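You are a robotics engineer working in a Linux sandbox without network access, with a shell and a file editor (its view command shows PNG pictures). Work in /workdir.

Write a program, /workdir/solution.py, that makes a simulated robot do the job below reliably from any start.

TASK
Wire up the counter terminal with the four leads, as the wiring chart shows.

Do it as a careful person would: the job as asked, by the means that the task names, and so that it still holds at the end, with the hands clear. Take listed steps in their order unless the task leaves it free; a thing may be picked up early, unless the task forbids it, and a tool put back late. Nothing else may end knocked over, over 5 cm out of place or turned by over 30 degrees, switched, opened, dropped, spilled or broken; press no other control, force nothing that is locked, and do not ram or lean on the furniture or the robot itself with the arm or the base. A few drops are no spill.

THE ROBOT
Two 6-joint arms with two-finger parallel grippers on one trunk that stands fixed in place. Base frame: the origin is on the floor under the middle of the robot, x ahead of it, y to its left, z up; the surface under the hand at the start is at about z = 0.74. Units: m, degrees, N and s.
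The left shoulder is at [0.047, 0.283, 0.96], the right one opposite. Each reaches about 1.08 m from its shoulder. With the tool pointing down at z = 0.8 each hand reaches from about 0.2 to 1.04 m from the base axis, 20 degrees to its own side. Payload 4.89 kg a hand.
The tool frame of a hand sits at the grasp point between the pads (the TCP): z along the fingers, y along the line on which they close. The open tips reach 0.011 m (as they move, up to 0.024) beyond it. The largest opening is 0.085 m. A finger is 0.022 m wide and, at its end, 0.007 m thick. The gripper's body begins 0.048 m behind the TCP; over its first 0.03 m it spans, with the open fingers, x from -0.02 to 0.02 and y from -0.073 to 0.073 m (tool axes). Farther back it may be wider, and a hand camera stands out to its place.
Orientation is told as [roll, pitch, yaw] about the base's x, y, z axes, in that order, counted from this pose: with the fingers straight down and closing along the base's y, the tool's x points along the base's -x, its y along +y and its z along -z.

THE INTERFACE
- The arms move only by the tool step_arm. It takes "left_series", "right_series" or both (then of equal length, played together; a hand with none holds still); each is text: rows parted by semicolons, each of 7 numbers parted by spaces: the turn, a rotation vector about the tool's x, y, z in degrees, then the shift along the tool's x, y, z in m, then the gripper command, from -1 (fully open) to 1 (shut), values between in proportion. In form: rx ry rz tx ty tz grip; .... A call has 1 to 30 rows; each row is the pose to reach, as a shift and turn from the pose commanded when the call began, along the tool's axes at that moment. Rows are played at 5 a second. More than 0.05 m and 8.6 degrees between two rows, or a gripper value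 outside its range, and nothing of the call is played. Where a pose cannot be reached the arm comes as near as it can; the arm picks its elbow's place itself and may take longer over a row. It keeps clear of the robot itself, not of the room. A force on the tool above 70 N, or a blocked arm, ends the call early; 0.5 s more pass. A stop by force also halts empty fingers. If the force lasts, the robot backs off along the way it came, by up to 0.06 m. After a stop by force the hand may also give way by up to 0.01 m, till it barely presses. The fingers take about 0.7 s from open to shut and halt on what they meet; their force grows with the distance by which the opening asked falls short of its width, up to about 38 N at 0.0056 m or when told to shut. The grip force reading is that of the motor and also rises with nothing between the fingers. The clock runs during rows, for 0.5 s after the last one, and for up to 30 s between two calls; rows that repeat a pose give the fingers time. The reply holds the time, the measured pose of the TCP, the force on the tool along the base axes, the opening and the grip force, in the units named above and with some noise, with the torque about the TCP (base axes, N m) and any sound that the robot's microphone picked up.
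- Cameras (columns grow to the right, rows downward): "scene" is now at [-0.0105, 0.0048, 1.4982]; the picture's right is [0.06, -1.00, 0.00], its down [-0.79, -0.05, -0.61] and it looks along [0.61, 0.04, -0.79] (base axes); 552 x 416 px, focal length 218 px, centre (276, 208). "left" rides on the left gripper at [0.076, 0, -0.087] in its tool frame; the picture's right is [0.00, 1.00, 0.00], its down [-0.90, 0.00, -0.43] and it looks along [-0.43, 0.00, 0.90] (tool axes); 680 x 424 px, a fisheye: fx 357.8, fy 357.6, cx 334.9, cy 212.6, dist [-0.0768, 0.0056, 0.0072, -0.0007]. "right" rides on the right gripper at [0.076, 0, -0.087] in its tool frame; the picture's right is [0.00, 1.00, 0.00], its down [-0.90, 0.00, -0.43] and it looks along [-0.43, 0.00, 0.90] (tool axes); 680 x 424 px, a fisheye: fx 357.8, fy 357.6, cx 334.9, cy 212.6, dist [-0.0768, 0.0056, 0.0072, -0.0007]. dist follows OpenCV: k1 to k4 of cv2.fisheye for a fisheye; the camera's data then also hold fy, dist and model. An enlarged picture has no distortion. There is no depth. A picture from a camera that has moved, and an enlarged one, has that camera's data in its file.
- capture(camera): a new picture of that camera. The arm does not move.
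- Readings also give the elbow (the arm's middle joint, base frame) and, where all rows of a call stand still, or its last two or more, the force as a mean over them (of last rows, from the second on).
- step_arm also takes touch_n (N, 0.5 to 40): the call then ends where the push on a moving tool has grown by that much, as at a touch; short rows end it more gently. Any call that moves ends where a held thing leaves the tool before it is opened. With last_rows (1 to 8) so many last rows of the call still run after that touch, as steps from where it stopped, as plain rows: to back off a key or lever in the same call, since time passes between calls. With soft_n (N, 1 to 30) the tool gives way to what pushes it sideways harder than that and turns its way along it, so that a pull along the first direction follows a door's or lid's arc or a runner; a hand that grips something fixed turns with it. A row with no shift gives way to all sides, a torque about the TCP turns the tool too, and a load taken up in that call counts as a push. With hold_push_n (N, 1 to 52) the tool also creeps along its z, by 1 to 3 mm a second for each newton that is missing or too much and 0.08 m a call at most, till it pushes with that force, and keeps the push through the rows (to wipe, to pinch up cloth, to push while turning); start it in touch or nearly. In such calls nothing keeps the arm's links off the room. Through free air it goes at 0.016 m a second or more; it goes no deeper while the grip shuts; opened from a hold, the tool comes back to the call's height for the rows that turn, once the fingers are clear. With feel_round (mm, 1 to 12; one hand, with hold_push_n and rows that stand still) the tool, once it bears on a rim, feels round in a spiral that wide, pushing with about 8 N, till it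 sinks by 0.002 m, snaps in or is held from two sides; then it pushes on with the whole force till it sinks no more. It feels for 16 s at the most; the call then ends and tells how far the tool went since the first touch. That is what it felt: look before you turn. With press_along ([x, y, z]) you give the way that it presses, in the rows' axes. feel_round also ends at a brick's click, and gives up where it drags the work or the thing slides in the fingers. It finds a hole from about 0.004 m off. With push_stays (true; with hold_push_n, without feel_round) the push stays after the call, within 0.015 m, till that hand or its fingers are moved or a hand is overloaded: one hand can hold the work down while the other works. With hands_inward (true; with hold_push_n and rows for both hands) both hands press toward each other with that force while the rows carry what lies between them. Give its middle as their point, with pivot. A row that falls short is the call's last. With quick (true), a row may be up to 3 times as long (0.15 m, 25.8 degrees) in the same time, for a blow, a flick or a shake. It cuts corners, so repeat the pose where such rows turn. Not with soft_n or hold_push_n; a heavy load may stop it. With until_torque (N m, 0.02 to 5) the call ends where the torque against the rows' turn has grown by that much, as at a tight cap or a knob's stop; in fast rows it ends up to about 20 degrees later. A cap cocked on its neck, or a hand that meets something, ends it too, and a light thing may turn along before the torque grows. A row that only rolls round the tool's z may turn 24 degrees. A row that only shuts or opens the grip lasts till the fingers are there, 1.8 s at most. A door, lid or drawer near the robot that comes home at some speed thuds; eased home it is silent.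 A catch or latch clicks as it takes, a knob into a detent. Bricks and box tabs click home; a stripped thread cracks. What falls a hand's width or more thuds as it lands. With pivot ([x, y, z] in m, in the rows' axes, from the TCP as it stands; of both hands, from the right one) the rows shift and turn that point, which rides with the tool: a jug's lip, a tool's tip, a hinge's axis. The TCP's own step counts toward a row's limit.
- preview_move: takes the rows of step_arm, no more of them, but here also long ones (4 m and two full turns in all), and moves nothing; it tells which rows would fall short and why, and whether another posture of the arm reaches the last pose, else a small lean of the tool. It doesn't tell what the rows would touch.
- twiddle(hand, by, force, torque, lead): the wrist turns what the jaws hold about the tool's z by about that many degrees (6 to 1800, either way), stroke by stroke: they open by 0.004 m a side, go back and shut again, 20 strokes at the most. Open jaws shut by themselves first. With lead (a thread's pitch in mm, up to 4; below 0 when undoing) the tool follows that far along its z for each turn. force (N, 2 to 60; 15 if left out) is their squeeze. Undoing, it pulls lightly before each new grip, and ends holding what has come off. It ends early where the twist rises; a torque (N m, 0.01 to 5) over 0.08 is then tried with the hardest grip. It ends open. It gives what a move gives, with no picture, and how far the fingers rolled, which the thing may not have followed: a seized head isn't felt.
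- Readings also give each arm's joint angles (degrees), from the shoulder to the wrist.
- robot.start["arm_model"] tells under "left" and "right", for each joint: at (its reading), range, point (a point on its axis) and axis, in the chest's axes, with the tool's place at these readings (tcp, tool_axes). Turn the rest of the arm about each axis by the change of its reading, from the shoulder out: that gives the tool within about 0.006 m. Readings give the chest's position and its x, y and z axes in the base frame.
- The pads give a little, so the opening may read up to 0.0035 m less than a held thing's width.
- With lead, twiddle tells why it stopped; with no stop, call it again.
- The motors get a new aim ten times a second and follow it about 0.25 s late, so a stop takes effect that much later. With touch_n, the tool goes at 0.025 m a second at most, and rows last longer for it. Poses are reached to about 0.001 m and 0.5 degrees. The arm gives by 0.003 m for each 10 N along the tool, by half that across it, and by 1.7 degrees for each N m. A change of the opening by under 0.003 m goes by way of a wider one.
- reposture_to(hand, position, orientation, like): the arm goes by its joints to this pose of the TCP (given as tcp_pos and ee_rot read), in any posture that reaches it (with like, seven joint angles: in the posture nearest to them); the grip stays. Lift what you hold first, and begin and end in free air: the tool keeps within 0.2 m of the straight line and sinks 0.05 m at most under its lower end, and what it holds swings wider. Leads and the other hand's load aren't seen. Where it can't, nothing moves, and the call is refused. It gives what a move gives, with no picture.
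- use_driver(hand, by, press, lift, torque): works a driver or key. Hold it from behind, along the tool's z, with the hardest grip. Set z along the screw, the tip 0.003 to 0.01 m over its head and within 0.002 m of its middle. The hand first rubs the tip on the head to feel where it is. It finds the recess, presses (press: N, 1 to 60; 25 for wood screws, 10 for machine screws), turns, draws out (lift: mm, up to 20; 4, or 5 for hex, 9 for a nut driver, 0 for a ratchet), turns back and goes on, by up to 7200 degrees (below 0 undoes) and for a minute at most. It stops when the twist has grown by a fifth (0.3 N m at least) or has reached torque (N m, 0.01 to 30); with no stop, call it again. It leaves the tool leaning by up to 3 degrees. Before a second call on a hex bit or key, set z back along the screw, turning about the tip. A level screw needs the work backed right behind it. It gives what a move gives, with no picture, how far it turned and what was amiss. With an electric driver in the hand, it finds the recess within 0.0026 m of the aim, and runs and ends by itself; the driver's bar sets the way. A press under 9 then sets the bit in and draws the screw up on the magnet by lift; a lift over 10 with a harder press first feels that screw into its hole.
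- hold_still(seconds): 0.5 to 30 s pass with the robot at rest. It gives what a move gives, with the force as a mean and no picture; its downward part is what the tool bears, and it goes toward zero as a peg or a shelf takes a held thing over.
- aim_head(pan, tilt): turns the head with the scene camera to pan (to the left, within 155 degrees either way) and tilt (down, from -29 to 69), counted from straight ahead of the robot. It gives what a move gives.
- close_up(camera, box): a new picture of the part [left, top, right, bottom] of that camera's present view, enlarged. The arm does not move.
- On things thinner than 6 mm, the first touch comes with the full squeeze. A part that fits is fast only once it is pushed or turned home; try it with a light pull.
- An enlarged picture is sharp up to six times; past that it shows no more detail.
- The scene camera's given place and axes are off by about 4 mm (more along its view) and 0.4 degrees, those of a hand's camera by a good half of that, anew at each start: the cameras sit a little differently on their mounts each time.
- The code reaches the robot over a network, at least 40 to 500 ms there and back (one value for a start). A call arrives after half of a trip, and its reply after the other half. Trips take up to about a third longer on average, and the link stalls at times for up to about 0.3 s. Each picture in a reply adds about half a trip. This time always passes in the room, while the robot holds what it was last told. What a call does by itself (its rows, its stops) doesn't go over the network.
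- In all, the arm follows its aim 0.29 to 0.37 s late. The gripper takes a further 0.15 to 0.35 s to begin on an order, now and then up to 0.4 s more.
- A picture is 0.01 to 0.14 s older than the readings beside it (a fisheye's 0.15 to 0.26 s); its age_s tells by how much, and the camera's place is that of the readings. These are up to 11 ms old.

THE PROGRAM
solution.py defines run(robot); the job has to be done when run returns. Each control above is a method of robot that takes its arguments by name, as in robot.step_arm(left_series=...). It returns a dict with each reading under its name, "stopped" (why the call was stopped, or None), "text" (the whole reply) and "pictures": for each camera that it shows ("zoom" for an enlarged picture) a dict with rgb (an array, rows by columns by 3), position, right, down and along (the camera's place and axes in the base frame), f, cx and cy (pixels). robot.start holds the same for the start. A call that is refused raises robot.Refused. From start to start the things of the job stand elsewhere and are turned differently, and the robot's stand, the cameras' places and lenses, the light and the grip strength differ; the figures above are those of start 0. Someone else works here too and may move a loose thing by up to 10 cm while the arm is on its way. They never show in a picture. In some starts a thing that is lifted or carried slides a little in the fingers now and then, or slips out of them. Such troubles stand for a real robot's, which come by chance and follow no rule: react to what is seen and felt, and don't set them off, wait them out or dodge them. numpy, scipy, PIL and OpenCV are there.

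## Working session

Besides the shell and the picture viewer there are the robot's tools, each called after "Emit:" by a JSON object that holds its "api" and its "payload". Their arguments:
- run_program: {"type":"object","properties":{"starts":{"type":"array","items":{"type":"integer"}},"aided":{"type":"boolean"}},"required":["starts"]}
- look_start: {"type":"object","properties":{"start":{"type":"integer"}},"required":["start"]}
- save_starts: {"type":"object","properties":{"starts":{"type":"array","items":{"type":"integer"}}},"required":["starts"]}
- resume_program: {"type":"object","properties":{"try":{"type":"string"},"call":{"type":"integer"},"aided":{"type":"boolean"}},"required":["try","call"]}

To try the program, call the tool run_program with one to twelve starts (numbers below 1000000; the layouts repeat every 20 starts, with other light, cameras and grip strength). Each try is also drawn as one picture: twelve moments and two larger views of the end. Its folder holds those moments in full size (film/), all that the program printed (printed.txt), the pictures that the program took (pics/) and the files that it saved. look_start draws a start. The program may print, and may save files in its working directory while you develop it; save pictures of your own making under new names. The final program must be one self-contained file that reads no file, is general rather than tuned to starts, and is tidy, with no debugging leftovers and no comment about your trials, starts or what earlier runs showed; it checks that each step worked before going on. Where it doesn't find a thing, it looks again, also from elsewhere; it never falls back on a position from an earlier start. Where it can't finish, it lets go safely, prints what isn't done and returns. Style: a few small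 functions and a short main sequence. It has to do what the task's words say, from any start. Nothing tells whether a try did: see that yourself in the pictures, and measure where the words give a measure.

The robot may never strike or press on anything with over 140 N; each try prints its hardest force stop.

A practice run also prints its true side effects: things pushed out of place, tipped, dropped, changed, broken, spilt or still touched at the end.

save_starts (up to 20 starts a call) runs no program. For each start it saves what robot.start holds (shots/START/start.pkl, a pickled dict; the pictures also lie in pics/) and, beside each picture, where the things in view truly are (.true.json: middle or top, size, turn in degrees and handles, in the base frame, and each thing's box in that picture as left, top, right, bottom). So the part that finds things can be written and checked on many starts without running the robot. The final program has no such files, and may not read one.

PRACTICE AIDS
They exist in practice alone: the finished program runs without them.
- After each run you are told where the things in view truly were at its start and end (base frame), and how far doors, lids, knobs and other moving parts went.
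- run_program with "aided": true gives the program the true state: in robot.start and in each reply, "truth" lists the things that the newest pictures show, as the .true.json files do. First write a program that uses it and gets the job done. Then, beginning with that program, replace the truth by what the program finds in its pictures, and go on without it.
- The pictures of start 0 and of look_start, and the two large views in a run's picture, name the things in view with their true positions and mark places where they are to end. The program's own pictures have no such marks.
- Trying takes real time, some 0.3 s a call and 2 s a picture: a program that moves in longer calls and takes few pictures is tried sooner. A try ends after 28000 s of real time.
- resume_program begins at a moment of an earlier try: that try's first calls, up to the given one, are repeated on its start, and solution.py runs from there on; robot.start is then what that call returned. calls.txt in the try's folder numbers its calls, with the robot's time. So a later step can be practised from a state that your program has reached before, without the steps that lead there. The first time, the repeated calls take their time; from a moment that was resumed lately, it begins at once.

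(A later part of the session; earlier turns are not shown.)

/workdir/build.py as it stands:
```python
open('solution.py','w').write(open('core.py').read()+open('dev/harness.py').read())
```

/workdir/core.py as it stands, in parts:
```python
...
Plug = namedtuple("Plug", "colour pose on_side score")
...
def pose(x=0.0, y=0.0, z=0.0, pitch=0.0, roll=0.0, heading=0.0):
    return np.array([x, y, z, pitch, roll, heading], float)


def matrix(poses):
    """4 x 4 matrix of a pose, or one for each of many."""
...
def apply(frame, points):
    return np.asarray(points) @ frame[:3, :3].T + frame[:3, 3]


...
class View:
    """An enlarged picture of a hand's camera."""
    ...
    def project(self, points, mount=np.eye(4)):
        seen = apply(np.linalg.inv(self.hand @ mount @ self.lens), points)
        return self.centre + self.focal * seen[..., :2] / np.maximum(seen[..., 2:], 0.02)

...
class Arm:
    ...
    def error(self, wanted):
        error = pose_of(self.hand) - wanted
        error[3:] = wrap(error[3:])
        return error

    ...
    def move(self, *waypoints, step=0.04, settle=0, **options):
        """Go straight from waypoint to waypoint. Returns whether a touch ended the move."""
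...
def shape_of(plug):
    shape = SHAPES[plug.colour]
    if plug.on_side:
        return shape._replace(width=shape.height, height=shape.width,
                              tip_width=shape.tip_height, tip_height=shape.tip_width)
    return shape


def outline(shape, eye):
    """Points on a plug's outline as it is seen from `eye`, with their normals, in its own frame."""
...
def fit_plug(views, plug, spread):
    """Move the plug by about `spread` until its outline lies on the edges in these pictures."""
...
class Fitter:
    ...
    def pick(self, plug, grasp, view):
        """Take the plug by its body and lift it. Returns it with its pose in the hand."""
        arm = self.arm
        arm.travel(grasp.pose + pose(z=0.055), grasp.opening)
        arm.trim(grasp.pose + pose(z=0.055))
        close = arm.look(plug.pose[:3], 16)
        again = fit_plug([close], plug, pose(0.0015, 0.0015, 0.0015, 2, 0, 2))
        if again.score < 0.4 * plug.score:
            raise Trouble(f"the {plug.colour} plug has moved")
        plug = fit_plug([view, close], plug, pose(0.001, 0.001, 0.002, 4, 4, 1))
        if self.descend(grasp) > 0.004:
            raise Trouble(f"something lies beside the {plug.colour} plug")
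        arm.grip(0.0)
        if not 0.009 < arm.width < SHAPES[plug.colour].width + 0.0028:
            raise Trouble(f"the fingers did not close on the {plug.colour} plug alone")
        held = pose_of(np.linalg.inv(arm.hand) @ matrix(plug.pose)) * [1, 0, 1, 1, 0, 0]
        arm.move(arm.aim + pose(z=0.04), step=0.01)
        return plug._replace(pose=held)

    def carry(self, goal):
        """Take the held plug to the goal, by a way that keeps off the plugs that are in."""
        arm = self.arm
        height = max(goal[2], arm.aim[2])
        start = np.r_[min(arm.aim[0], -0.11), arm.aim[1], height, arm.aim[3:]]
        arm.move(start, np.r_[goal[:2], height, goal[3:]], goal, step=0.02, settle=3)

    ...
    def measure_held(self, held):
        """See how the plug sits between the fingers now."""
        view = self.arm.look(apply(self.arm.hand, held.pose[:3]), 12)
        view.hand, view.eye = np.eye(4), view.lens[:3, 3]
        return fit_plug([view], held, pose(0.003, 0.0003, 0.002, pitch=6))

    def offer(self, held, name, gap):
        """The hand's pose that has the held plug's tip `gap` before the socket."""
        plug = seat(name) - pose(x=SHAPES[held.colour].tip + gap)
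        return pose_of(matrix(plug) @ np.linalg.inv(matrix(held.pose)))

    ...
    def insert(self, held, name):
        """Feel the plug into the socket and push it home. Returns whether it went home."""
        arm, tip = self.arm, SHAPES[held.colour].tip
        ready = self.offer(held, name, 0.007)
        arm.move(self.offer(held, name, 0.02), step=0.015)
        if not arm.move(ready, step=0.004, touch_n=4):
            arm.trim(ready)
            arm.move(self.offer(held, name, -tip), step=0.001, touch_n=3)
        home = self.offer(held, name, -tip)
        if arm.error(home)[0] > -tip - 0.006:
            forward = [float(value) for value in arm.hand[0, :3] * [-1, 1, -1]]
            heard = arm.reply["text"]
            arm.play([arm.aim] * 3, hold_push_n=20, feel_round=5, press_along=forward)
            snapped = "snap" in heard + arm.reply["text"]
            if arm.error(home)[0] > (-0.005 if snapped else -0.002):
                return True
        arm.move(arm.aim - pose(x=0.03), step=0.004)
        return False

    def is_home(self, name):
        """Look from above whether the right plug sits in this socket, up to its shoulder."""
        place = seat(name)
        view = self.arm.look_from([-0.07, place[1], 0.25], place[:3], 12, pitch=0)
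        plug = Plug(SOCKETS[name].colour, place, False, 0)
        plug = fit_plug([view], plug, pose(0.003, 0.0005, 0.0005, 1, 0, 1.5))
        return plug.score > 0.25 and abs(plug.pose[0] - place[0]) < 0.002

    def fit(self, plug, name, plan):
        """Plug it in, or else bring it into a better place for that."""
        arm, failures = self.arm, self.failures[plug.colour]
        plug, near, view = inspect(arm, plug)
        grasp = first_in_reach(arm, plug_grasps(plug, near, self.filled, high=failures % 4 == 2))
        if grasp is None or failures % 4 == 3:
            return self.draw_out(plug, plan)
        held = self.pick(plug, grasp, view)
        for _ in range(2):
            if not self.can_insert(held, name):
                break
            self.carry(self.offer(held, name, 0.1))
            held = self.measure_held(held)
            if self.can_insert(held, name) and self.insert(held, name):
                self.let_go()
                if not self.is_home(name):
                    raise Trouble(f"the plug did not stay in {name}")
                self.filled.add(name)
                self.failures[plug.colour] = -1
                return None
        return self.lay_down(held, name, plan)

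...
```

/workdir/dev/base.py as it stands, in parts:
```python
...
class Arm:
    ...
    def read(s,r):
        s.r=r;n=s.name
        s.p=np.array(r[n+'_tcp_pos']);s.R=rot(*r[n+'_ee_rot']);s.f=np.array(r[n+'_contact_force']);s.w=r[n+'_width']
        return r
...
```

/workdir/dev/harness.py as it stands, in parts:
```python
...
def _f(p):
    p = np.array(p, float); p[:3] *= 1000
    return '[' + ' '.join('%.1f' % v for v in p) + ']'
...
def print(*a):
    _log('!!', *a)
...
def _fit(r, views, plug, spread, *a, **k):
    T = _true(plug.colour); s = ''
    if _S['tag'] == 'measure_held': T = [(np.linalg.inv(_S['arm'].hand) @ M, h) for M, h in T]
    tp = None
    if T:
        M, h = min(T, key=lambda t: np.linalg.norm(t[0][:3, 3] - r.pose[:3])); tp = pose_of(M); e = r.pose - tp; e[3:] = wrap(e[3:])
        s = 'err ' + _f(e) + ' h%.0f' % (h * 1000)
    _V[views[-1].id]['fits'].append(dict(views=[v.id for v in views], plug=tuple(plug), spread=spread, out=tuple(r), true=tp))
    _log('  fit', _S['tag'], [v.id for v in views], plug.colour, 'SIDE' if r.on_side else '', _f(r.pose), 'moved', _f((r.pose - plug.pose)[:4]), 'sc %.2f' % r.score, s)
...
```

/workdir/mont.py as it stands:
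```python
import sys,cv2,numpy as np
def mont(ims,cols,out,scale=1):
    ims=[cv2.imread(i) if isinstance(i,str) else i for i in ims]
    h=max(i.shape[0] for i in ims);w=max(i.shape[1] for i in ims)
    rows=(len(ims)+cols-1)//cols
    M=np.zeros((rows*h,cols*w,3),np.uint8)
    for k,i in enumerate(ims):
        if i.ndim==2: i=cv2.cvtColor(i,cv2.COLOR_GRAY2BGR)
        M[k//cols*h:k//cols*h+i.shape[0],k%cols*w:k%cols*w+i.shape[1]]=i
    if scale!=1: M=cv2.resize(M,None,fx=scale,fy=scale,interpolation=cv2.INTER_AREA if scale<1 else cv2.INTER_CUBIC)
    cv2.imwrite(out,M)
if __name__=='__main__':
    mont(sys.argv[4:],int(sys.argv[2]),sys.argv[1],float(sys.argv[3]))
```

```bash
cd /workdir && cut -c1-190 runs/011_start1/log.txt
```

```text
  30    68 row [780.2 0.0 740.4 0.0 0.0 -0.0] ['[-0.2 0.7 1.5 1.3 -0.7 -0.4]', '[1.6 0.9 2.3 -1.7 -0.4 0.1]']
  32    71 search 13 [('blue', '[-96.0 129.0 7.0 -100.0]', 0.99), ('blue', '[-143.0 141.0 7.0 -100.0]', 0.96), ('black', '[-275.0 25.0 6.5 -100.0]', 0.95), ('black', '[-323.0 28.0 6.5 -100.0
  32    71 CHOOSE blue [-96.0 129.0 7.0 0.0 0.0 -100.0] router LAN {'blue': 0, 'black': 0}
  34    76   fit inspect [14] blue  [-97.4 130.8 4.6 0.0 0.0 -103.6] moved [-1.4 -0.2 -2.4 0.0] sc 1.78 err [1.7 0.4 -2.0 0.0 0.0 0.3] h14
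  34    76   fit inspect [14] blue SIDE [-97.6 131.0 7.2 0.0 0.0 -105.1] moved [-1.6 -0.0 -0.3 0.0] sc 1.55 err [1.4 0.5 0.6 0.0 0.0 -1.1] h14
  35    76   grasp 86 ('[-95.0 140.8 27.2 -20.0 0.0 -103.6]', 0.023, 0.0)
  41    86   fit pick [15] blue  [-97.8 128.1 5.3 -0.9 0.0 -103.6] moved [-0.5 -2.7 0.7 -0.9] sc 1.76 err [1.3 -2.3 -1.3 -0.9 0.0 0.4] h14
  41    86   fit pick [14, 15] blue  [-97.2 130.8 8.4 3.3 1.6 -103.8] moved [0.1 -0.0 3.8 3.3] sc 1.63 err [1.9 0.4 1.8 3.3 1.6 0.2] h14
  44    94   shut 0.0152 [-95.6 141.3 27.0 -19.9 0.1 -103.7]
  45    95   picked [3.5 0.0 -21.1 23.2 0.0 -0.0] w 0.0152 32.2
  47   100   fit measure_held [16] blue  [2.0 0.2 -20.0 29.0 0.0 0.0] moved [-1.5 0.2 1.1 5.8] sc 0.87 err [-1.1 0.4 2.2 8.9 0.1 0.0] h17
  51   108    . ['stopped in row 10 (left hand): touch'] [-0.5, -0.4, -0.7] [-39.9 235.2 55.4] 0.015
  52   112    . ['the left tool went since the first touch: [0.0111, -0.0003, 0.0026]', 'heard: snap', 'stopped in row 3 (left hand): it sank and bears again, or is held from two sides'] [-0
  52   112   insert router LAN True [-1.6 0.1 1.1 3.9 0.5 0.4]
  57   119   fit is_home [17] blue  [-13.9 234.6 39.6 -0.1 0.0 -0.7] moved [1.1 -0.4 -0.4 -0.1] sc 1.58 err [1.8 -0.4 1.0 1.9 0.0 -0.7] h16
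  57   119   home router LAN True
  59   123 search 18 [('blue', '[-143.0 155.0 7.0 -50.0]', 0.99), ('black', '[-276.0 23.0 6.5 -100.0]', 0.96), ('black', '[-323.0 28.0 6.5 -100.0]', 0.92)]
  59   123 CHOOSE blue [-143.0 155.0 7.0 0.0 0.0 -50.0] terminal NET {'blue': 0, 'black': 0}
  61   127   fit inspect [19] blue  [-141.7 156.0 4.5 0.0 0.0 -47.4] moved [0.3 1.0 -2.5 0.0] sc 1.75 err [0.9 0.7 -2.1 0.0 0.0 -0.4] h14
  61   127   fit inspect [19] blue SIDE [-141.9 155.8 8.0 0.0 0.0 -49.0] moved [0.1 0.8 0.5 0.0] sc 1.46 err [0.6 0.5 1.4 0.0 0.0 -2.0] h14
  62   127   grasp 100 ('[-148.6 163.6 27.2 -20.0 0.0 -47.4]', 0.023, 0.0)
  66   134   fit pick [20] blue  [-140.6 154.5 5.2 -0.5 0.0 -47.4] moved [1.1 -1.5 0.8 -0.5] sc 1.81 err [2.0 -0.8 -1.4 -0.5 0.0 -0.4] h14
  66   134   fit pick [19, 20] blue  [-141.7 155.9 7.3 1.0 0.8 -47.3] moved [-0.0 -0.1 2.8 1.0] sc 1.70 err [0.8 0.6 0.7 1.0 0.8 -0.3] h14
  69   141   shut 0.015 [-147.8 161.8 26.6 -20.1 -0.1 -47.2]
  70   143   picked [1.3 0.0 -21.1 21.1 0.0 -0.0] w 0.015 32.1
  72   146   fit measure_held [21] blue  [0.7 0.3 -20.4 27.5 0.0 0.0] moved [-0.6 0.3 0.7 6.4] sc 0.99 err [-0.1 0.6 0.8 7.3 0.0 0.0] h15
  77   156    . ['stopped in row 12 (left hand): touch'] [-1.6, -0.4, -1.9] [-36.1 44.1 56.8] 0.015
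  78   160    . ['the left tool went since the first touch: [0.012, -0.0001, 0.0012]', 'heard: snap', 'stopped in row 3 (left hand): it sank and bears again, or is held from two sides'] [-2.
  78   160   insert terminal NET True [1.2 0.2 0.7 3.6 -0.1 -0.0]
  83   167   fit is_home [22] blue  [-14.1 43.9 39.8 -0.1 0.0 0.5] moved [0.9 -0.1 -0.2 -0.1] sc 1.56 err [1.6 -0.1 1.2 1.9 0.0 0.4] h15
  83   167   home terminal NET True
  85   170 search 23 [('black', '[-276.0 23.0 6.5 -100.0]', 0.96), ('black', '[-323.0 28.0 6.5 -100.0]', 0.92)]
  85   170 CHOOSE black [-276.0 23.0 6.5 0.0 0.0 -100.0] battery 12 V {'blue': 0, 'black': 0}
  87   174   fit inspect [24] black  [-274.8 24.8 5.1 0.0 0.0 -93.1] moved [-0.8 -0.2 -1.4 0.0] sc 1.31 err [1.5 -0.1 -0.5 0.0 0.0 0.9] h13
  88   174   grasp 100 ('[-274.2 34.8 27.2 -20.0 0.0 -93.1]', 0.021, 0.0)
  93   184   fit pick [25] black  [-274.7 23.2 4.9 -2.1 0.0 -94.0] moved [0.1 -1.6 -0.2 -2.1] sc 1.25 err [1.6 -1.7 -0.7 -2.1 0.0 -0.0] h13
  93   184   fit pick [24, 25] black  [-274.7 24.7 6.3 -2.0 -0.8 -93.6] moved [0.0 -0.1 1.2 -2.0] sc 1.20 err [1.5 -0.2 0.7 -2.0 -0.8 0.4] h13
  96   191   shut 0.0129 [-274.4 34.3 26.9 -19.7 -0.1 -93.1]
  97   192   picked [2.1 0.0 -22.6 17.7 -0.0 -0.0] w 0.0129 31.6
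 100   198   fit measure_held [26] black  [0.7 0.3 -20.5 21.8 0.0 -0.0] moved [-1.4 0.3 2.2 4.0] sc 1.04 err [-0.9 0.4 1.8 2.3 0.3 -0.1] h15
 105   207    . ['stopped in row 7 (left hand): touch'] [-0.5, 0.8, -0.1] [-35.2 326.9 59.2] 0.0129
 106   211    . ['the left tool went since the first touch: [0.0079, 0.0003, 0.0017]', 'heard: snap', 'stopped in row 3 (left hand): it sank and bears again, or is held from two sides'] [-3.
 106   211   insert battery 12 V True [-1.2 0.5 2.2 3.7 -0.4 -0.2]
 111   219   fit is_home [27] black  [-13.7 327.0 39.2 0.6 0.0 -0.2] moved [1.3 0.0 -0.8 0.6] sc 1.23 err [1.5 0.0 -0.4 -0.4 0.0 -0.3] h15
 111   219   home battery 12 V True
 113   222 search 28 [('black', '[-320.0 35.0 6.5 -110.0]', 0.97)]
 113   222 CHOOSE black [-320.0 35.0 6.5 0.0 0.0 -110.0] terminal DC IN {'blue': 0, 'black': 0}
 115   226   fit inspect [29] black  [-319.5 35.7 5.1 0.0 0.0 -105.4] moved [1.5 -0.3 -1.4 0.0] sc 1.31 err [1.0 -0.3 -0.5 0.0 0.0 -0.4] h13
 116   226   grasp 100 ('[-316.8 45.3 27.2 -20.0 0.0 -105.4]', 0.021, 0.0)
 121   236   fit pick [30] black  [-320.1 33.5 5.0 -2.3 0.0 -105.2] moved [-0.6 -2.2 -0.1 -2.3] sc 1.22 err [0.3 -2.5 -0.6 -2.3 0.0 -0.2] h13
 121   236   fit pick [29, 30] black  [-319.6 35.5 6.5 -5.1 0.9 -105.3] moved [-0.1 -0.1 1.4 -5.1] sc 1.25 err [0.9 -0.4 0.9 -5.1 0.9 -0.4] h13
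 124   243   shut 0.0128 [-315.9 44.4 26.4 -20.1 0.1 -105.3]
 125   244   picked [2.1 -0.0 -22.0 15.0 0.0 -0.0] w 0.0128 31.8
 127   249   fit measure_held [31] black  [0.9 0.3 -20.9 21.5 0.0 -0.0] moved [-1.2 0.3 1.1 6.5] sc 0.92 err [-1.4 0.0 1.9 1.3 0.2 0.7] h17
 131   257    . ['stopped in row 10 (left hand): touch'] [1.4, 0.7, 0.1] [-32.8 88.1 58.9] 0.0128
 132   273    . ['the left tool went since the first touch: [0.0068, -0.001, 0.0016]', 'heard: snap', 'stopped in row 3 (left hand): it sank and bears again, or is held from two sides'] [-1.
 132   273   insert terminal DC IN True [-0.9 -0.8 1.8 2.7 2.9 -0.3]
 137   280   fit is_home [32] black  [-13.6 88.0 39.3 2.3 0.0 -0.2] moved [1.4 0.0 -0.7 2.3] sc 1.16 err [1.6 0.0 -1.3 0.3 0.0 -0.2] h15
 137   280   home terminal DC IN True
 140   290 search 33 [('red', '[-169.0 -61.0 6.0 100.0]', 1.0), ('red', '[-122.0 -52.0 6.0 100.0]', 1.0), ('white', '[-247.0 -98.0 6.0 110.0]', 0.97), ('white', '[-293.0 -114.0 6.0 110.0]', 
 140   290 CHOOSE red [-122.0 -52.0 6.0 0.0 0.0 100.0] screen VIDEO {'red': 0, 'white': 0}
 142   294   fit inspect [34] red  [-120.8 -53.1 5.3 0.0 0.0 98.7] moved [1.2 -0.1 -0.7 0.0] sc 1.63 err [-0.4 -0.5 -0.3 0.0 0.0 -0.3] h12
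 142   294   fit inspect [34] red SIDE [-124.6 -53.8 8.7 0.0 0.0 99.4] moved [-2.6 -0.8 -1.3 0.0] sc 0.70 err [-4.3 -1.3 3.1 0.0 0.0 0.4] h12
 143   294   grasp 99 ('[-119.3 -62.9 26.9 -20.0 0.0 98.7]', 0.028, 0.0)
 148   303   fit pick [35] red  [-120.2 -52.0 4.6 -0.6 0.0 98.8] moved [0.6 1.1 -0.7 -0.6] sc 1.82 err [0.2 0.6 -1.0 -0.6 0.0 -0.2] h12
 148   303   fit pick [34, 35] red  [-120.3 -53.0 5.6 -0.6 -2.2 98.7] moved [0.5 0.1 0.3 -0.6] sc 1.55 err [0.1 -0.5 -0.0 -0.6 -2.2 -0.4] h12
 151   310   shut 0.0199 [-119.2 -62.9 26.3 -20.0 0.1 98.5]
 152   312   picked [2.3 -0.0 -22.9 19.4 -0.0 0.0] w 0.0199 31.8
 154   316   fit measure_held [36] red  [3.9 0.1 -24.1 20.3 0.0 0.0] moved [1.6 0.1 -1.3 0.9] sc 1.67 err [1.1 -0.4 -1.3 0.0 -0.1 -0.8] h12
 158   325    . ['stopped in row 11 (right hand): touch'] [-0.2, -0.7, -1.5] [-33.5 -200.5 60.6] 0.0199
 159   329    . ['the right tool went since the first touch: [0.0074, 0.0005, 0.0015]', 'heard: snap', 'stopped in row 3 (right hand): it sank and bears again, or is held from two sides'] [-
 159   329   insert screen VIDEO True [3.0 0.3 1.0 3.8 -0.3 -0.1]
 164   336   fit is_home [37] red  [-14.8 -200.2 39.7 -0.9 0.0 0.6] moved [0.2 -0.2 -0.3 -0.9] sc 1.60 err [0.8 -0.2 -0.8 -4.9 0.0 0.6] h15
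 164   336   home screen VIDEO True
 166   339 search 38 [('red', '[-167.0 -107.0 6.0 90.0]', 0.99), ('white', '[-248.0 -99.0 6.0 110.0]', 0.97), ('white', '[-293.0 -114.0 6.0 110.0]', 0.96)]
 166   339 CHOOSE red [-167.0 -107.0 6.0 0.0 0.0 90.0] terminal VIDEO {'red': 0, 'white': 0}
 168   344   fit inspect [39] red  [-164.9 -107.8 4.4 0.0 0.0 86.5] moved [1.1 -0.8 -1.6 0.0] sc 1.66 err [0.2 -0.2 -1.2 0.0 0.0 -0.6] h12
 168   344   fit inspect [39] red SIDE [-168.8 -107.8 8.6 0.0 0.0 87.3] moved [-2.8 -0.8 -1.4 0.0] sc 1.01 err [-3.8 -0.2 3.0 0.0 0.0 0.3] h12
 169   344   grasp 100 ('[-165.5 -117.9 26.9 -20.0 0.0 86.5]', 0.028, 0.0)
 173   352   fit pick [40] red  [-164.6 -106.0 4.4 -0.3 0.0 86.9] moved [0.3 1.8 -0.1 -0.3] sc 1.81 err [0.4 1.5 -1.2 -0.3 0.0 -0.2] h12
 173   352   fit pick [39, 40] red  [-164.9 -108.0 7.0 1.7 -0.1 86.5] moved [0.0 -0.3 2.6 1.7] sc 1.69 err [0.2 -0.5 1.4 1.7 -0.1 -0.5] h12
 176   359   shut 0.02 [-165.0 -118.0 27.3 -20.0 -0.1 86.3]
 177   361   picked [2.4 0.0 -22.5 21.7 0.0 0.0] w 0.02 32.0
 179   365   fit measure_held [41] red  [2.4 0.0 -22.9 22.7 0.0 0.0] moved [0.0 0.0 -0.5 1.0] sc 1.51 err [0.0 -0.1 1.1 2.1 0.1 0.1] h14
 182   372    . ['stopped in row 10 (right hand): touch'] [1.0, 0.4, -1.0] [-34.1 -0.4 60.1] 0.02
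 183   376    . ['the right tool went since the first touch: [0.0076, -0.0001, 0.0018]', 'heard: snap', 'stopped in row 3 (right hand): it sank and bears again, or is held from two sides'] [
 183   376   insert terminal VIDEO True [0.8 0.3 1.7 3.8 -0.9 -0.2]
 188   384   fit is_home [42] red  [-14.7 -0.0 40.0 -0.9 0.0 0.6] moved [0.3 -0.0 -0.0 -0.9] sc 1.61 err [1.0 -0.0 -0.6 -2.9 0.0 0.5] h13
 188   384   home terminal VIDEO True
 190   387 search 43 [('white', '[-248.0 -99.0 6.0 110.0]', 0.99), ('white', '[-293.0 -114.0 6.0 110.0]', 0.95)]
 190   387 CHOOSE white [-248.0 -99.0 6.0 0.0 0.0 110.0] printer USB {'red': 0, 'white': 0}
 192   391   fit inspect [44] white  [-245.8 -99.6 4.1 0.0 0.0 108.5] moved [2.2 -2.6 -1.9 0.0] sc 1.03 err [-0.2 0.1 -1.5 0.0 0.0 -0.5] h12
 192   391   fit inspect [44] white SIDE [-248.2 -100.3 9.2 0.0 0.0 110.7] moved [-0.2 -3.3 0.7 0.0] sc 0.49 err [-2.6 -0.6 3.6 0.0 0.0 1.7] h12
 193   391   grasp 20 ('[-242.2 -110.6 30.6 -20.0 0.0 108.5]', 0.025, 2.0)
 198   401   fit pick [45] white  [-245.7 -97.7 4.0 1.1 0.0 108.3] moved [0.1 2.0 -0.1 1.1] sc 1.25 err [-0.1 2.0 -1.6 1.1 0.0 -0.7] h12
 198   401   fit pick [44, 45] white  [-245.5 -99.4 5.6 1.2 0.8 108.7] moved [0.3 0.2 1.5 1.2] sc 0.97 err [0.1 0.3 -0.0 1.2 0.8 -0.4] h12
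 201   408   shut 0.0171 [-242.1 -110.5 31.5 -20.0 0.1 108.2]
 202   410   picked [2.0 -0.0 -28.3 21.2 0.0 0.0] w 0.0171 32.3
 204   414   fit measure_held [46] white  [11.6 0.2 -26.7 11.9 0.0 0.0] moved [9.6 0.2 1.7 -9.4] sc 0.71 err [9.9 0.4 1.6 -8.2 -0.3 -1.1] h13
 208   440    . ['the right tool went since the first touch: [0.0046, 0.0016, -0.0042]'] [-6.9, -0.2, 1.3] [-26.3 -333.3 60.5] 0.0167
 208   440   insert printer USB True [5.6 1.9 -3.2 0.9 -1.1 -0.2]
 213   448   fit is_home [47] white  [-22.8 -334.6 39.8 -0.4 0.0 0.3] moved [-7.8 0.4 -0.2 -0.4] sc 0.59 err [1.8 -0.6 34.2 -0.4 0.0 -1.7] h12
 213   448   home printer USB False
 213   448 !! the plug did not stay in printer USB
 213   448   RECOVER
 213   448    ended at [6.0 -335.0 163.0 0.0 0.0 0.0]
 215   451 search 48 [('white', '[-25.0 -336.0 6.0 0.0]', 1.0), ('white', '[-290.0 -131.0 6.0 90.0]', 0.98)]
 215   451 CHOOSE white [-25.0 -336.0 6.0 0.0 0.0 0.0] printer USB {'red': 0, 'white': 1}
 217   455   fit inspect [49] white  [-23.9 -333.7 5.4 0.0 0.0 2.2] moved [1.1 1.3 -0.6 0.0] sc 1.05 err [0.7 0.3 -0.3 0.0 0.0 0.2] h12
 217   455   fit inspect [49] white SIDE [-24.8 -336.1 7.7 0.0 0.0 0.4] moved [0.2 -1.1 -0.8 0.0] sc 0.46 err [-0.2 -2.1 2.1 0.0 0.0 -1.7] h12
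 218   455   grasp 57 ('[-33.8 -334.1 27.1 -20.0 0.0 2.2]', 0.025, 0.0)
 222   461   fit pick [50] white  [-22.8 -333.5 5.0 1.5 0.0 2.1] moved [1.1 0.2 -0.4 1.5] sc 1.32 err [1.8 0.5 -0.6 1.5 0.0 0.0] h12
 222   461   fit pick [49, 50] white  [-23.8 -333.6 6.2 1.3 -0.2 2.3] moved [0.1 0.1 0.8 1.3] sc 1.15 err [0.8 0.4 0.6 1.3 -0.2 0.3] h12
 225   468   shut 0.0174 [-34.7 -333.9 27.4 -20.1 -0.1 2.5]
 226   470   picked [2.9 -0.0 -23.7 21.4 -0.0 -0.0] w 0.0174 31.1
 228   473   fit measure_held [51] white  [11.4 0.1 -23.4 11.3 -0.0 -0.0] moved [8.5 0.1 0.3 -10.2] sc 0.67 err [9.3 -0.0 0.6 -9.1 0.0 0.3] h13
 234   490    . ['the right tool went since the first touch: [0.0095, 0.0004, 0.0061]', 'heard: snap', 'stopped in row 3 (right hand): it sank and bears again, or is held from two sides'] [-
 234   490   insert printer USB True [9.9 0.1 6.4 4.2 0.0 0.1]
 239   497   fit is_home [52] white  [-14.1 -335.2 39.6 0.2 0.0 1.3] moved [0.9 -0.2 -0.4 0.2] sc 1.04 err [2.5 -0.2 -0.9 -3.8 0.0 1.3] h15
 239   497   home printer USB True
 241   500 search 53 [('white', '[-291.0 -131.0 6.0 90.0]', 0.98)]
 241   500 CHOOSE white [-291.0 -131.0 6.0 0.0 0.0 90.0] terminal PRINT {'red': 0, 'white': 0}
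 243   504   fit inspect [54] white  [-287.6 -132.5 5.7 0.0 0.0 86.6] moved [1.4 -1.5 -0.3 0.0] sc 0.86 err [-0.5 0.1 0.1 0.0 0.0 -0.4] h12
 243   504   fit inspect [54] white SIDE [-289.6 -132.9 9.4 0.0 0.0 90.3] moved [-0.6 -1.9 0.9 0.0] sc 0.47 err [-2.5 -0.3 3.8 0.0 0.0 3.3] h12
 244   504   grasp 100 ('[-288.2 -142.3 27.1 -20.0 0.0 86.6]', 0.025, 0.0)
 250   515   fit pick [55] white  [-287.1 -131.3 4.2 0.8 0.0 86.3] moved [0.5 1.2 -1.5 0.8] sc 1.22 err [-0.1 1.3 -1.4 0.8 0.0 -0.7] h12
 250   515   fit pick [54, 55] white  [-287.3 -132.4 5.3 -0.2 0.3 86.7] moved [0.3 0.1 -0.4 -0.2] sc 0.99 err [-0.3 0.2 -0.3 -0.2 0.3 -0.3] h12
 253   522   shut 0.0172 [-288.6 -142.4 27.7 -19.8 0.3 86.5]
 254   524   picked [1.9 -0.0 -24.5 19.6 0.0 0.0] w 0.0172 31.7
 256   528   fit measure_held [56] white  [5.6 0.1 -25.6 27.9 0.0 0.0] moved [3.7 0.1 -1.1 8.3] sc 0.78 err [4.4 0.3 -2.3 8.5 -0.1 0.3] h12
 260   537    . ['stopped in row 15 (right hand): touch'] [-1.0, 0.2, -1.7] [-36.1 -88.5 59.9] 0.0168
 261   542    . ['the right tool went since the first touch: [0.009, 0.0002, -0.0009]', 'heard: snap', 'stopped in row 3 (right hand): it sank and bears again, or is held from two sides'] [-
 261   542   insert terminal PRINT True [5.1 -0.2 -0.9 2.4 -0.3 -0.1]
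 266   550   fit is_home [57] white  [-14.4 -88.2 39.5 0.5 0.0 0.0] moved [0.6 -0.2 -0.5 0.5] sc 1.12 err [1.3 -0.1 0.7 4.5 0.0 -0.0] h15
 266   550   home terminal PRINT True
 269   559   fit is_home [58] blue  [-13.7 234.9 39.5 1.0 0.0 -0.4] moved [1.3 -0.1 -0.5 1.0] sc 1.60 err [2.0 -0.1 0.9 3.0 0.0 -0.4] h16
 269   559   home router LAN True
 271   562   fit is_home [59] blue  [-13.8 44.0 39.7 -0.9 0.0 0.5] moved [1.2 0.0 -0.3 -0.9] sc 1.57 err [1.9 0.0 1.1 0.1 0.0 0.5] h15
 271   562   home terminal NET True
 273   565   fit is_home [60] black  [-13.7 87.9 39.3 1.5 0.0 -0.2] moved [1.3 -0.1 -0.7 1.5] sc 1.13 err [1.5 -0.1 -1.2 -0.5 0.0 -0.2] h15
 273   565   home terminal DC IN True
 275   568   fit is_home [61] black  [-13.2 327.0 39.3 0.4 0.0 0.5] moved [1.8 0.0 -0.7 0.4] sc 1.19 err [2.0 0.0 -0.2 -0.6 0.0 0.5] h14
 275   568   home battery 12 V True
 278   577   fit is_home [62] red  [-14.9 -199.9 39.7 -0.9 0.0 -0.9] moved [0.1 0.1 -0.3 -0.9] sc 1.58 err [0.7 0.2 -0.9 -2.9 0.0 0.1] h14
 278   577   home screen VIDEO True
 280   580   fit is_home [63] red  [-14.9 -0.4 39.5 -0.3 0.0 0.7] moved [0.1 -0.4 -0.5 -0.3] sc 1.61 err [0.7 -0.4 -0.1 -1.3 0.0 0.7] h13
 280   580   home terminal VIDEO True
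 282   584   fit is_home [64] white  [-13.9 -335.0 39.8 0.1 0.0 0.4] moved [1.1 0.0 -0.2 0.1] sc 1.06 err [2.6 0.1 -0.7 -2.9 0.0 1.4] h14
 282   584   home printer USB True
 284   587   fit is_home [65] white  [-14.5 -88.3 39.7 0.0 0.0 -0.2] moved [0.5 -0.3 -0.3 0.0] sc 1.12 err [1.2 -0.2 1.0 4.0 0.0 -0.2] h15
 284   587   home terminal PRINT True
 286   593 RESULT 8 real 463 cpu 26
```

View /workdir/runs/011_start1/film.png

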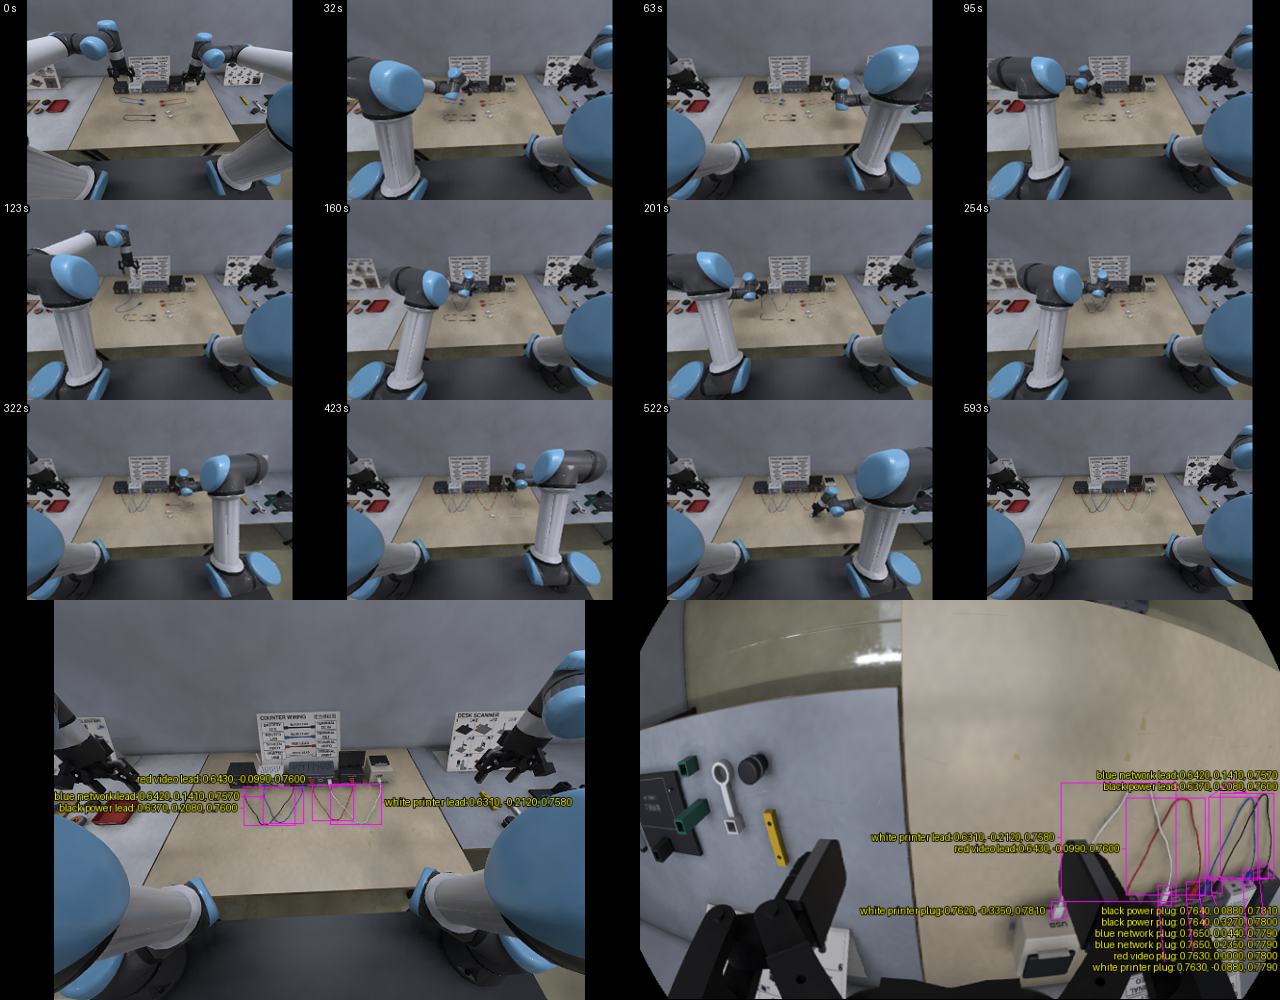

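```bash
cd /workdir && cat > dev/vw.py <<'E'
import sys; sys.path.insert(0,'.')
from core import *
import core,pickle
from mont import mont
np.set_printoptions(precision=1,suppress=True,linewidth=200)
def load(run): return pickle.load(open(f'runs/{run}/views.pkl','rb'))
def mkview(d,held=None):
    v=View(dict(rgb=cv2.imdecode(d['png'],1),f=d['f'],cx=d['c'][0]+0.5,cy=d['c'][1]+0.5),np.eye(4) if (d['tag']=='measure_held' if held is None else held) else d['hand'],d['lens'])
    return v
def draw(im,v,plug,col):
    M=matrix(plug.pose)
    p,n=outline(shape_of(plug),apply(np.linalg.inv(M),v.eye))[:2]
    for u in v.project(apply(M,p)): cv2.circle(im,(int(u[0]*16),int(u[1]*16)),24,col,-1,cv2.LINE_AA,4)
def pic(V,i,fits=True):
    d=V[i];v=mkview(d);im=np.ascontiguousarray(v.rgb[...,::-1])
    for f in d['fits'][-1:] if d['tag']!='inspect' else sorted(d['fits'],key=lambda f:f['out'][3])[-1:]:
        if not fits: break
        o=Plug(*f['out']);draw(im,v,o,(0,255,255))
        if f['true'] is not None: draw(im,v,o._replace(pose=f['true']),(0,255,0))
    cv2.putText(im,f"{i} {d['tag']} c{d['call']}",(5,25),0,0.9,(255,0,255),2)
    return im
if __name__=='__main__':
    ims=[]
    for a in sys.argv[3:]:
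        if '_' in a: V=load(a)
        else: ims.append(pic(V,int(a.rstrip('n')),not a.endswith('n')))
    mont(ims,int(sys.argv[1]),'v/a.png',float(sys.argv[2]))
E
python3 dev/vw.py 4 0.62 011_start1 16 21 26 31 36 46 51 56 15 45 17 52
```

```text
(no output)
```

View /workdir/v/a.png

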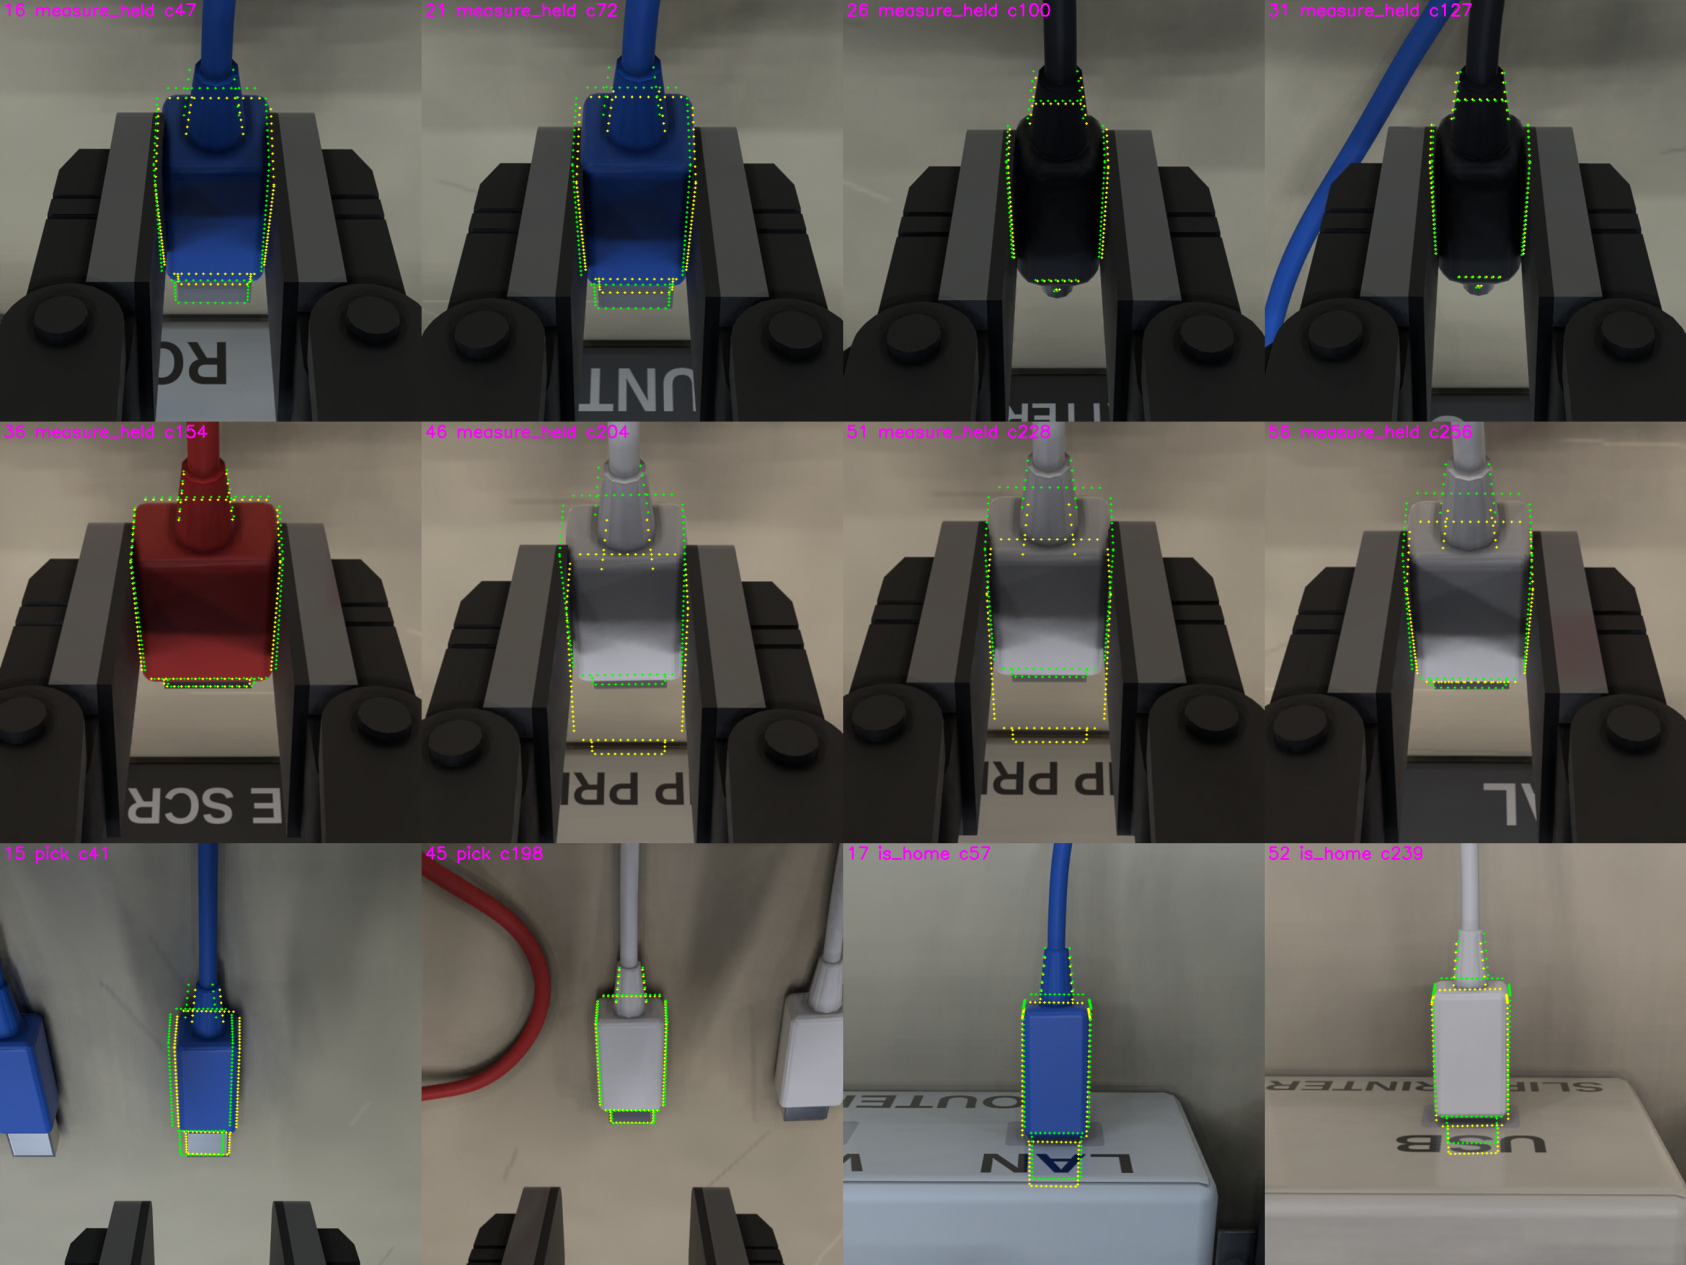

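```bash
cd /workdir && cat > dev/t3.py <<'E'
from dev.vw import *
V=load('011_start1');ims=[]
for i in (14,24,34,44,15,25,35,45):
    d=V[i];v=mkview(d);f=d['fits'][0];o=Plug(*f['out'])
    c=v.project(o.pose[:3]);h=130 if d['tag']=='inspect' else 210
    s=440/(2*h)
    A=np.array([[s,0,220-s*c[0]],[0,s,220-s*c[1]]])
    v.rgb=cv2.warpAffine(v.rgb,A,(440,440),flags=cv2.INTER_CUBIC);v.focal*=s;v.centre=s*(v.centre-c)+220
    im=np.ascontiguousarray(v.rgb[...,::-1]);im=np.uint8(255*(im/255)**0.7);draw(im,v,o,(0,255,255));ims.append(im)
mont(ims,4,'v/a.png')
E
python3 -m dev.t3
```

```text
(no output)
```

View /workdir/v/a.png

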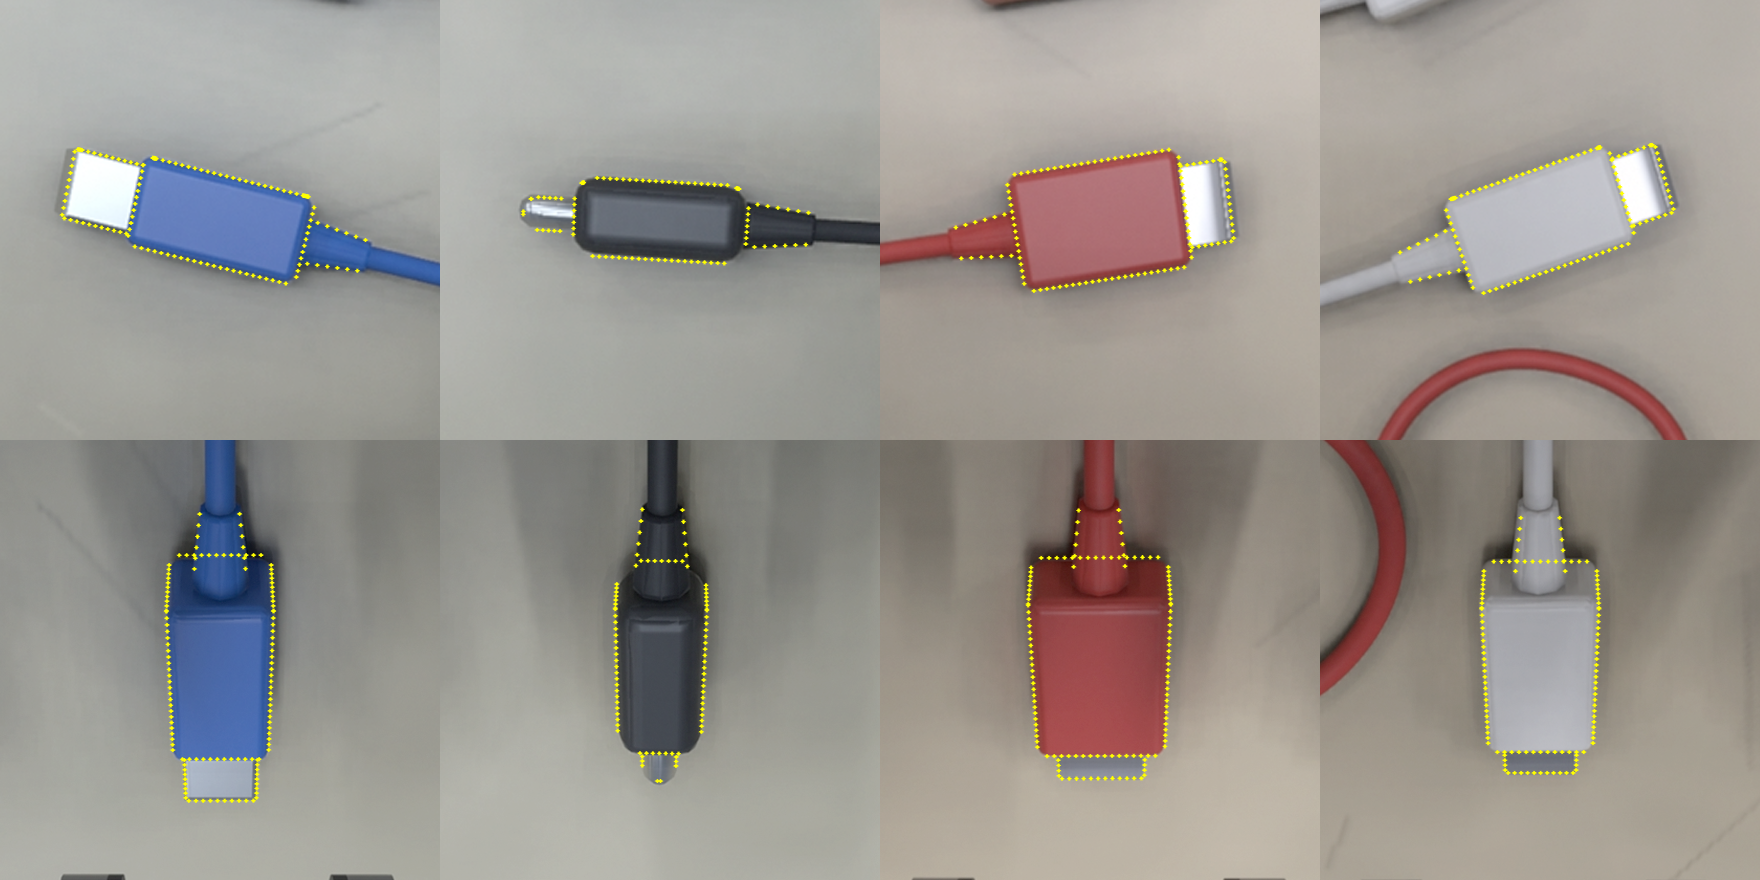

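```bash
cd /workdir && python3 - <<'E'
s=open('core.py').read()
s=s.replace('''            snapped = "snap" in heard + arm.reply["text"]
            if arm.error(home)[0] > (-0.005 if snapped else -0.002):
                return True
''','''            if "snap" in heard + arm.reply["text"]:
                return True
''')
s=s.replace('''        arm.move(arm.aim + pose(z=0.04), step=0.01)
        return plug._replace(pose=held)''','''        self.measure_held(plug._replace(pose=held))
        arm.move(arm.aim + pose(z=0.04), step=0.01)
        return plug._replace(pose=held)''')
s=s.replace('''        return fit_plug([view], held, pose(0.003, 0.0003, 0.002, pitch=6))''','''        fit_plug([view], held, pose(0.001, 0.0003, 0.001, pitch=1))
        return held''')
s=s.replace("self.carry(self.offer(held, name, 0.1))","self.carry(self.offer(held, name, 0.13))")
s=s.replace("pose(0.001, 0.001, 0.002, 4, 4, 1))","pose(0.001, 0.001, 0.001, 1.5, 1.5, 1))")
s=s.replace("abs(plug.pose[0] - place[0]) < 0.002","-0.0015 < plug.pose[0] - place[0] < 0.004")
open('core.py','w').write(s)
h=open('dev/harness.py').read()
h=h.replace("s = 'err ' + _f(e) + ' h%.0f' % (h * 1000)","s = 'err ' + _f(e) + ' h%.0f' % (h * 1000)\n        if _S['tag'] == 'measure_held': s += ' prior ' + _f(plug.pose - tp)")
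open('dev/harness.py','w').write(h)
E
cat > dev/sm.py <<'E'
import sys,re,glob
for d in sorted(glob.glob(f'runs/{sys.argv[1]}*'),key=lambda d:(d[:8],int(d.split('start')[1]))):
    try: L=open(d+'/log.txt').read().split('\n')
    except: print(d,'no log');continue
    o=[]
    for l in L:
        n=l[:4].strip();b=l[11:].strip()
        if b.startswith('CHOOSE'): o.append('|'+b.split()[1][:3]+n)
        elif b.startswith('!!'): o.append('!'+b[3:70])
        elif b in('DRAW_OUT','LAY_DOWN'): o.append(b[:4])
        elif b.startswith('insert') and 'False' in b: o.append('MISS')
        elif b.startswith('home') and 'False' in b: o.append('NOTHOME'+n)
        elif b.startswith('RESULT'): o.append('\n   => '+b+' t'+l[5:10].strip())
        elif 'Error' in l: o.append(l)
    print(d[5:],' '.join(o))
E
python3 build.py
```

```text
(no output)
```

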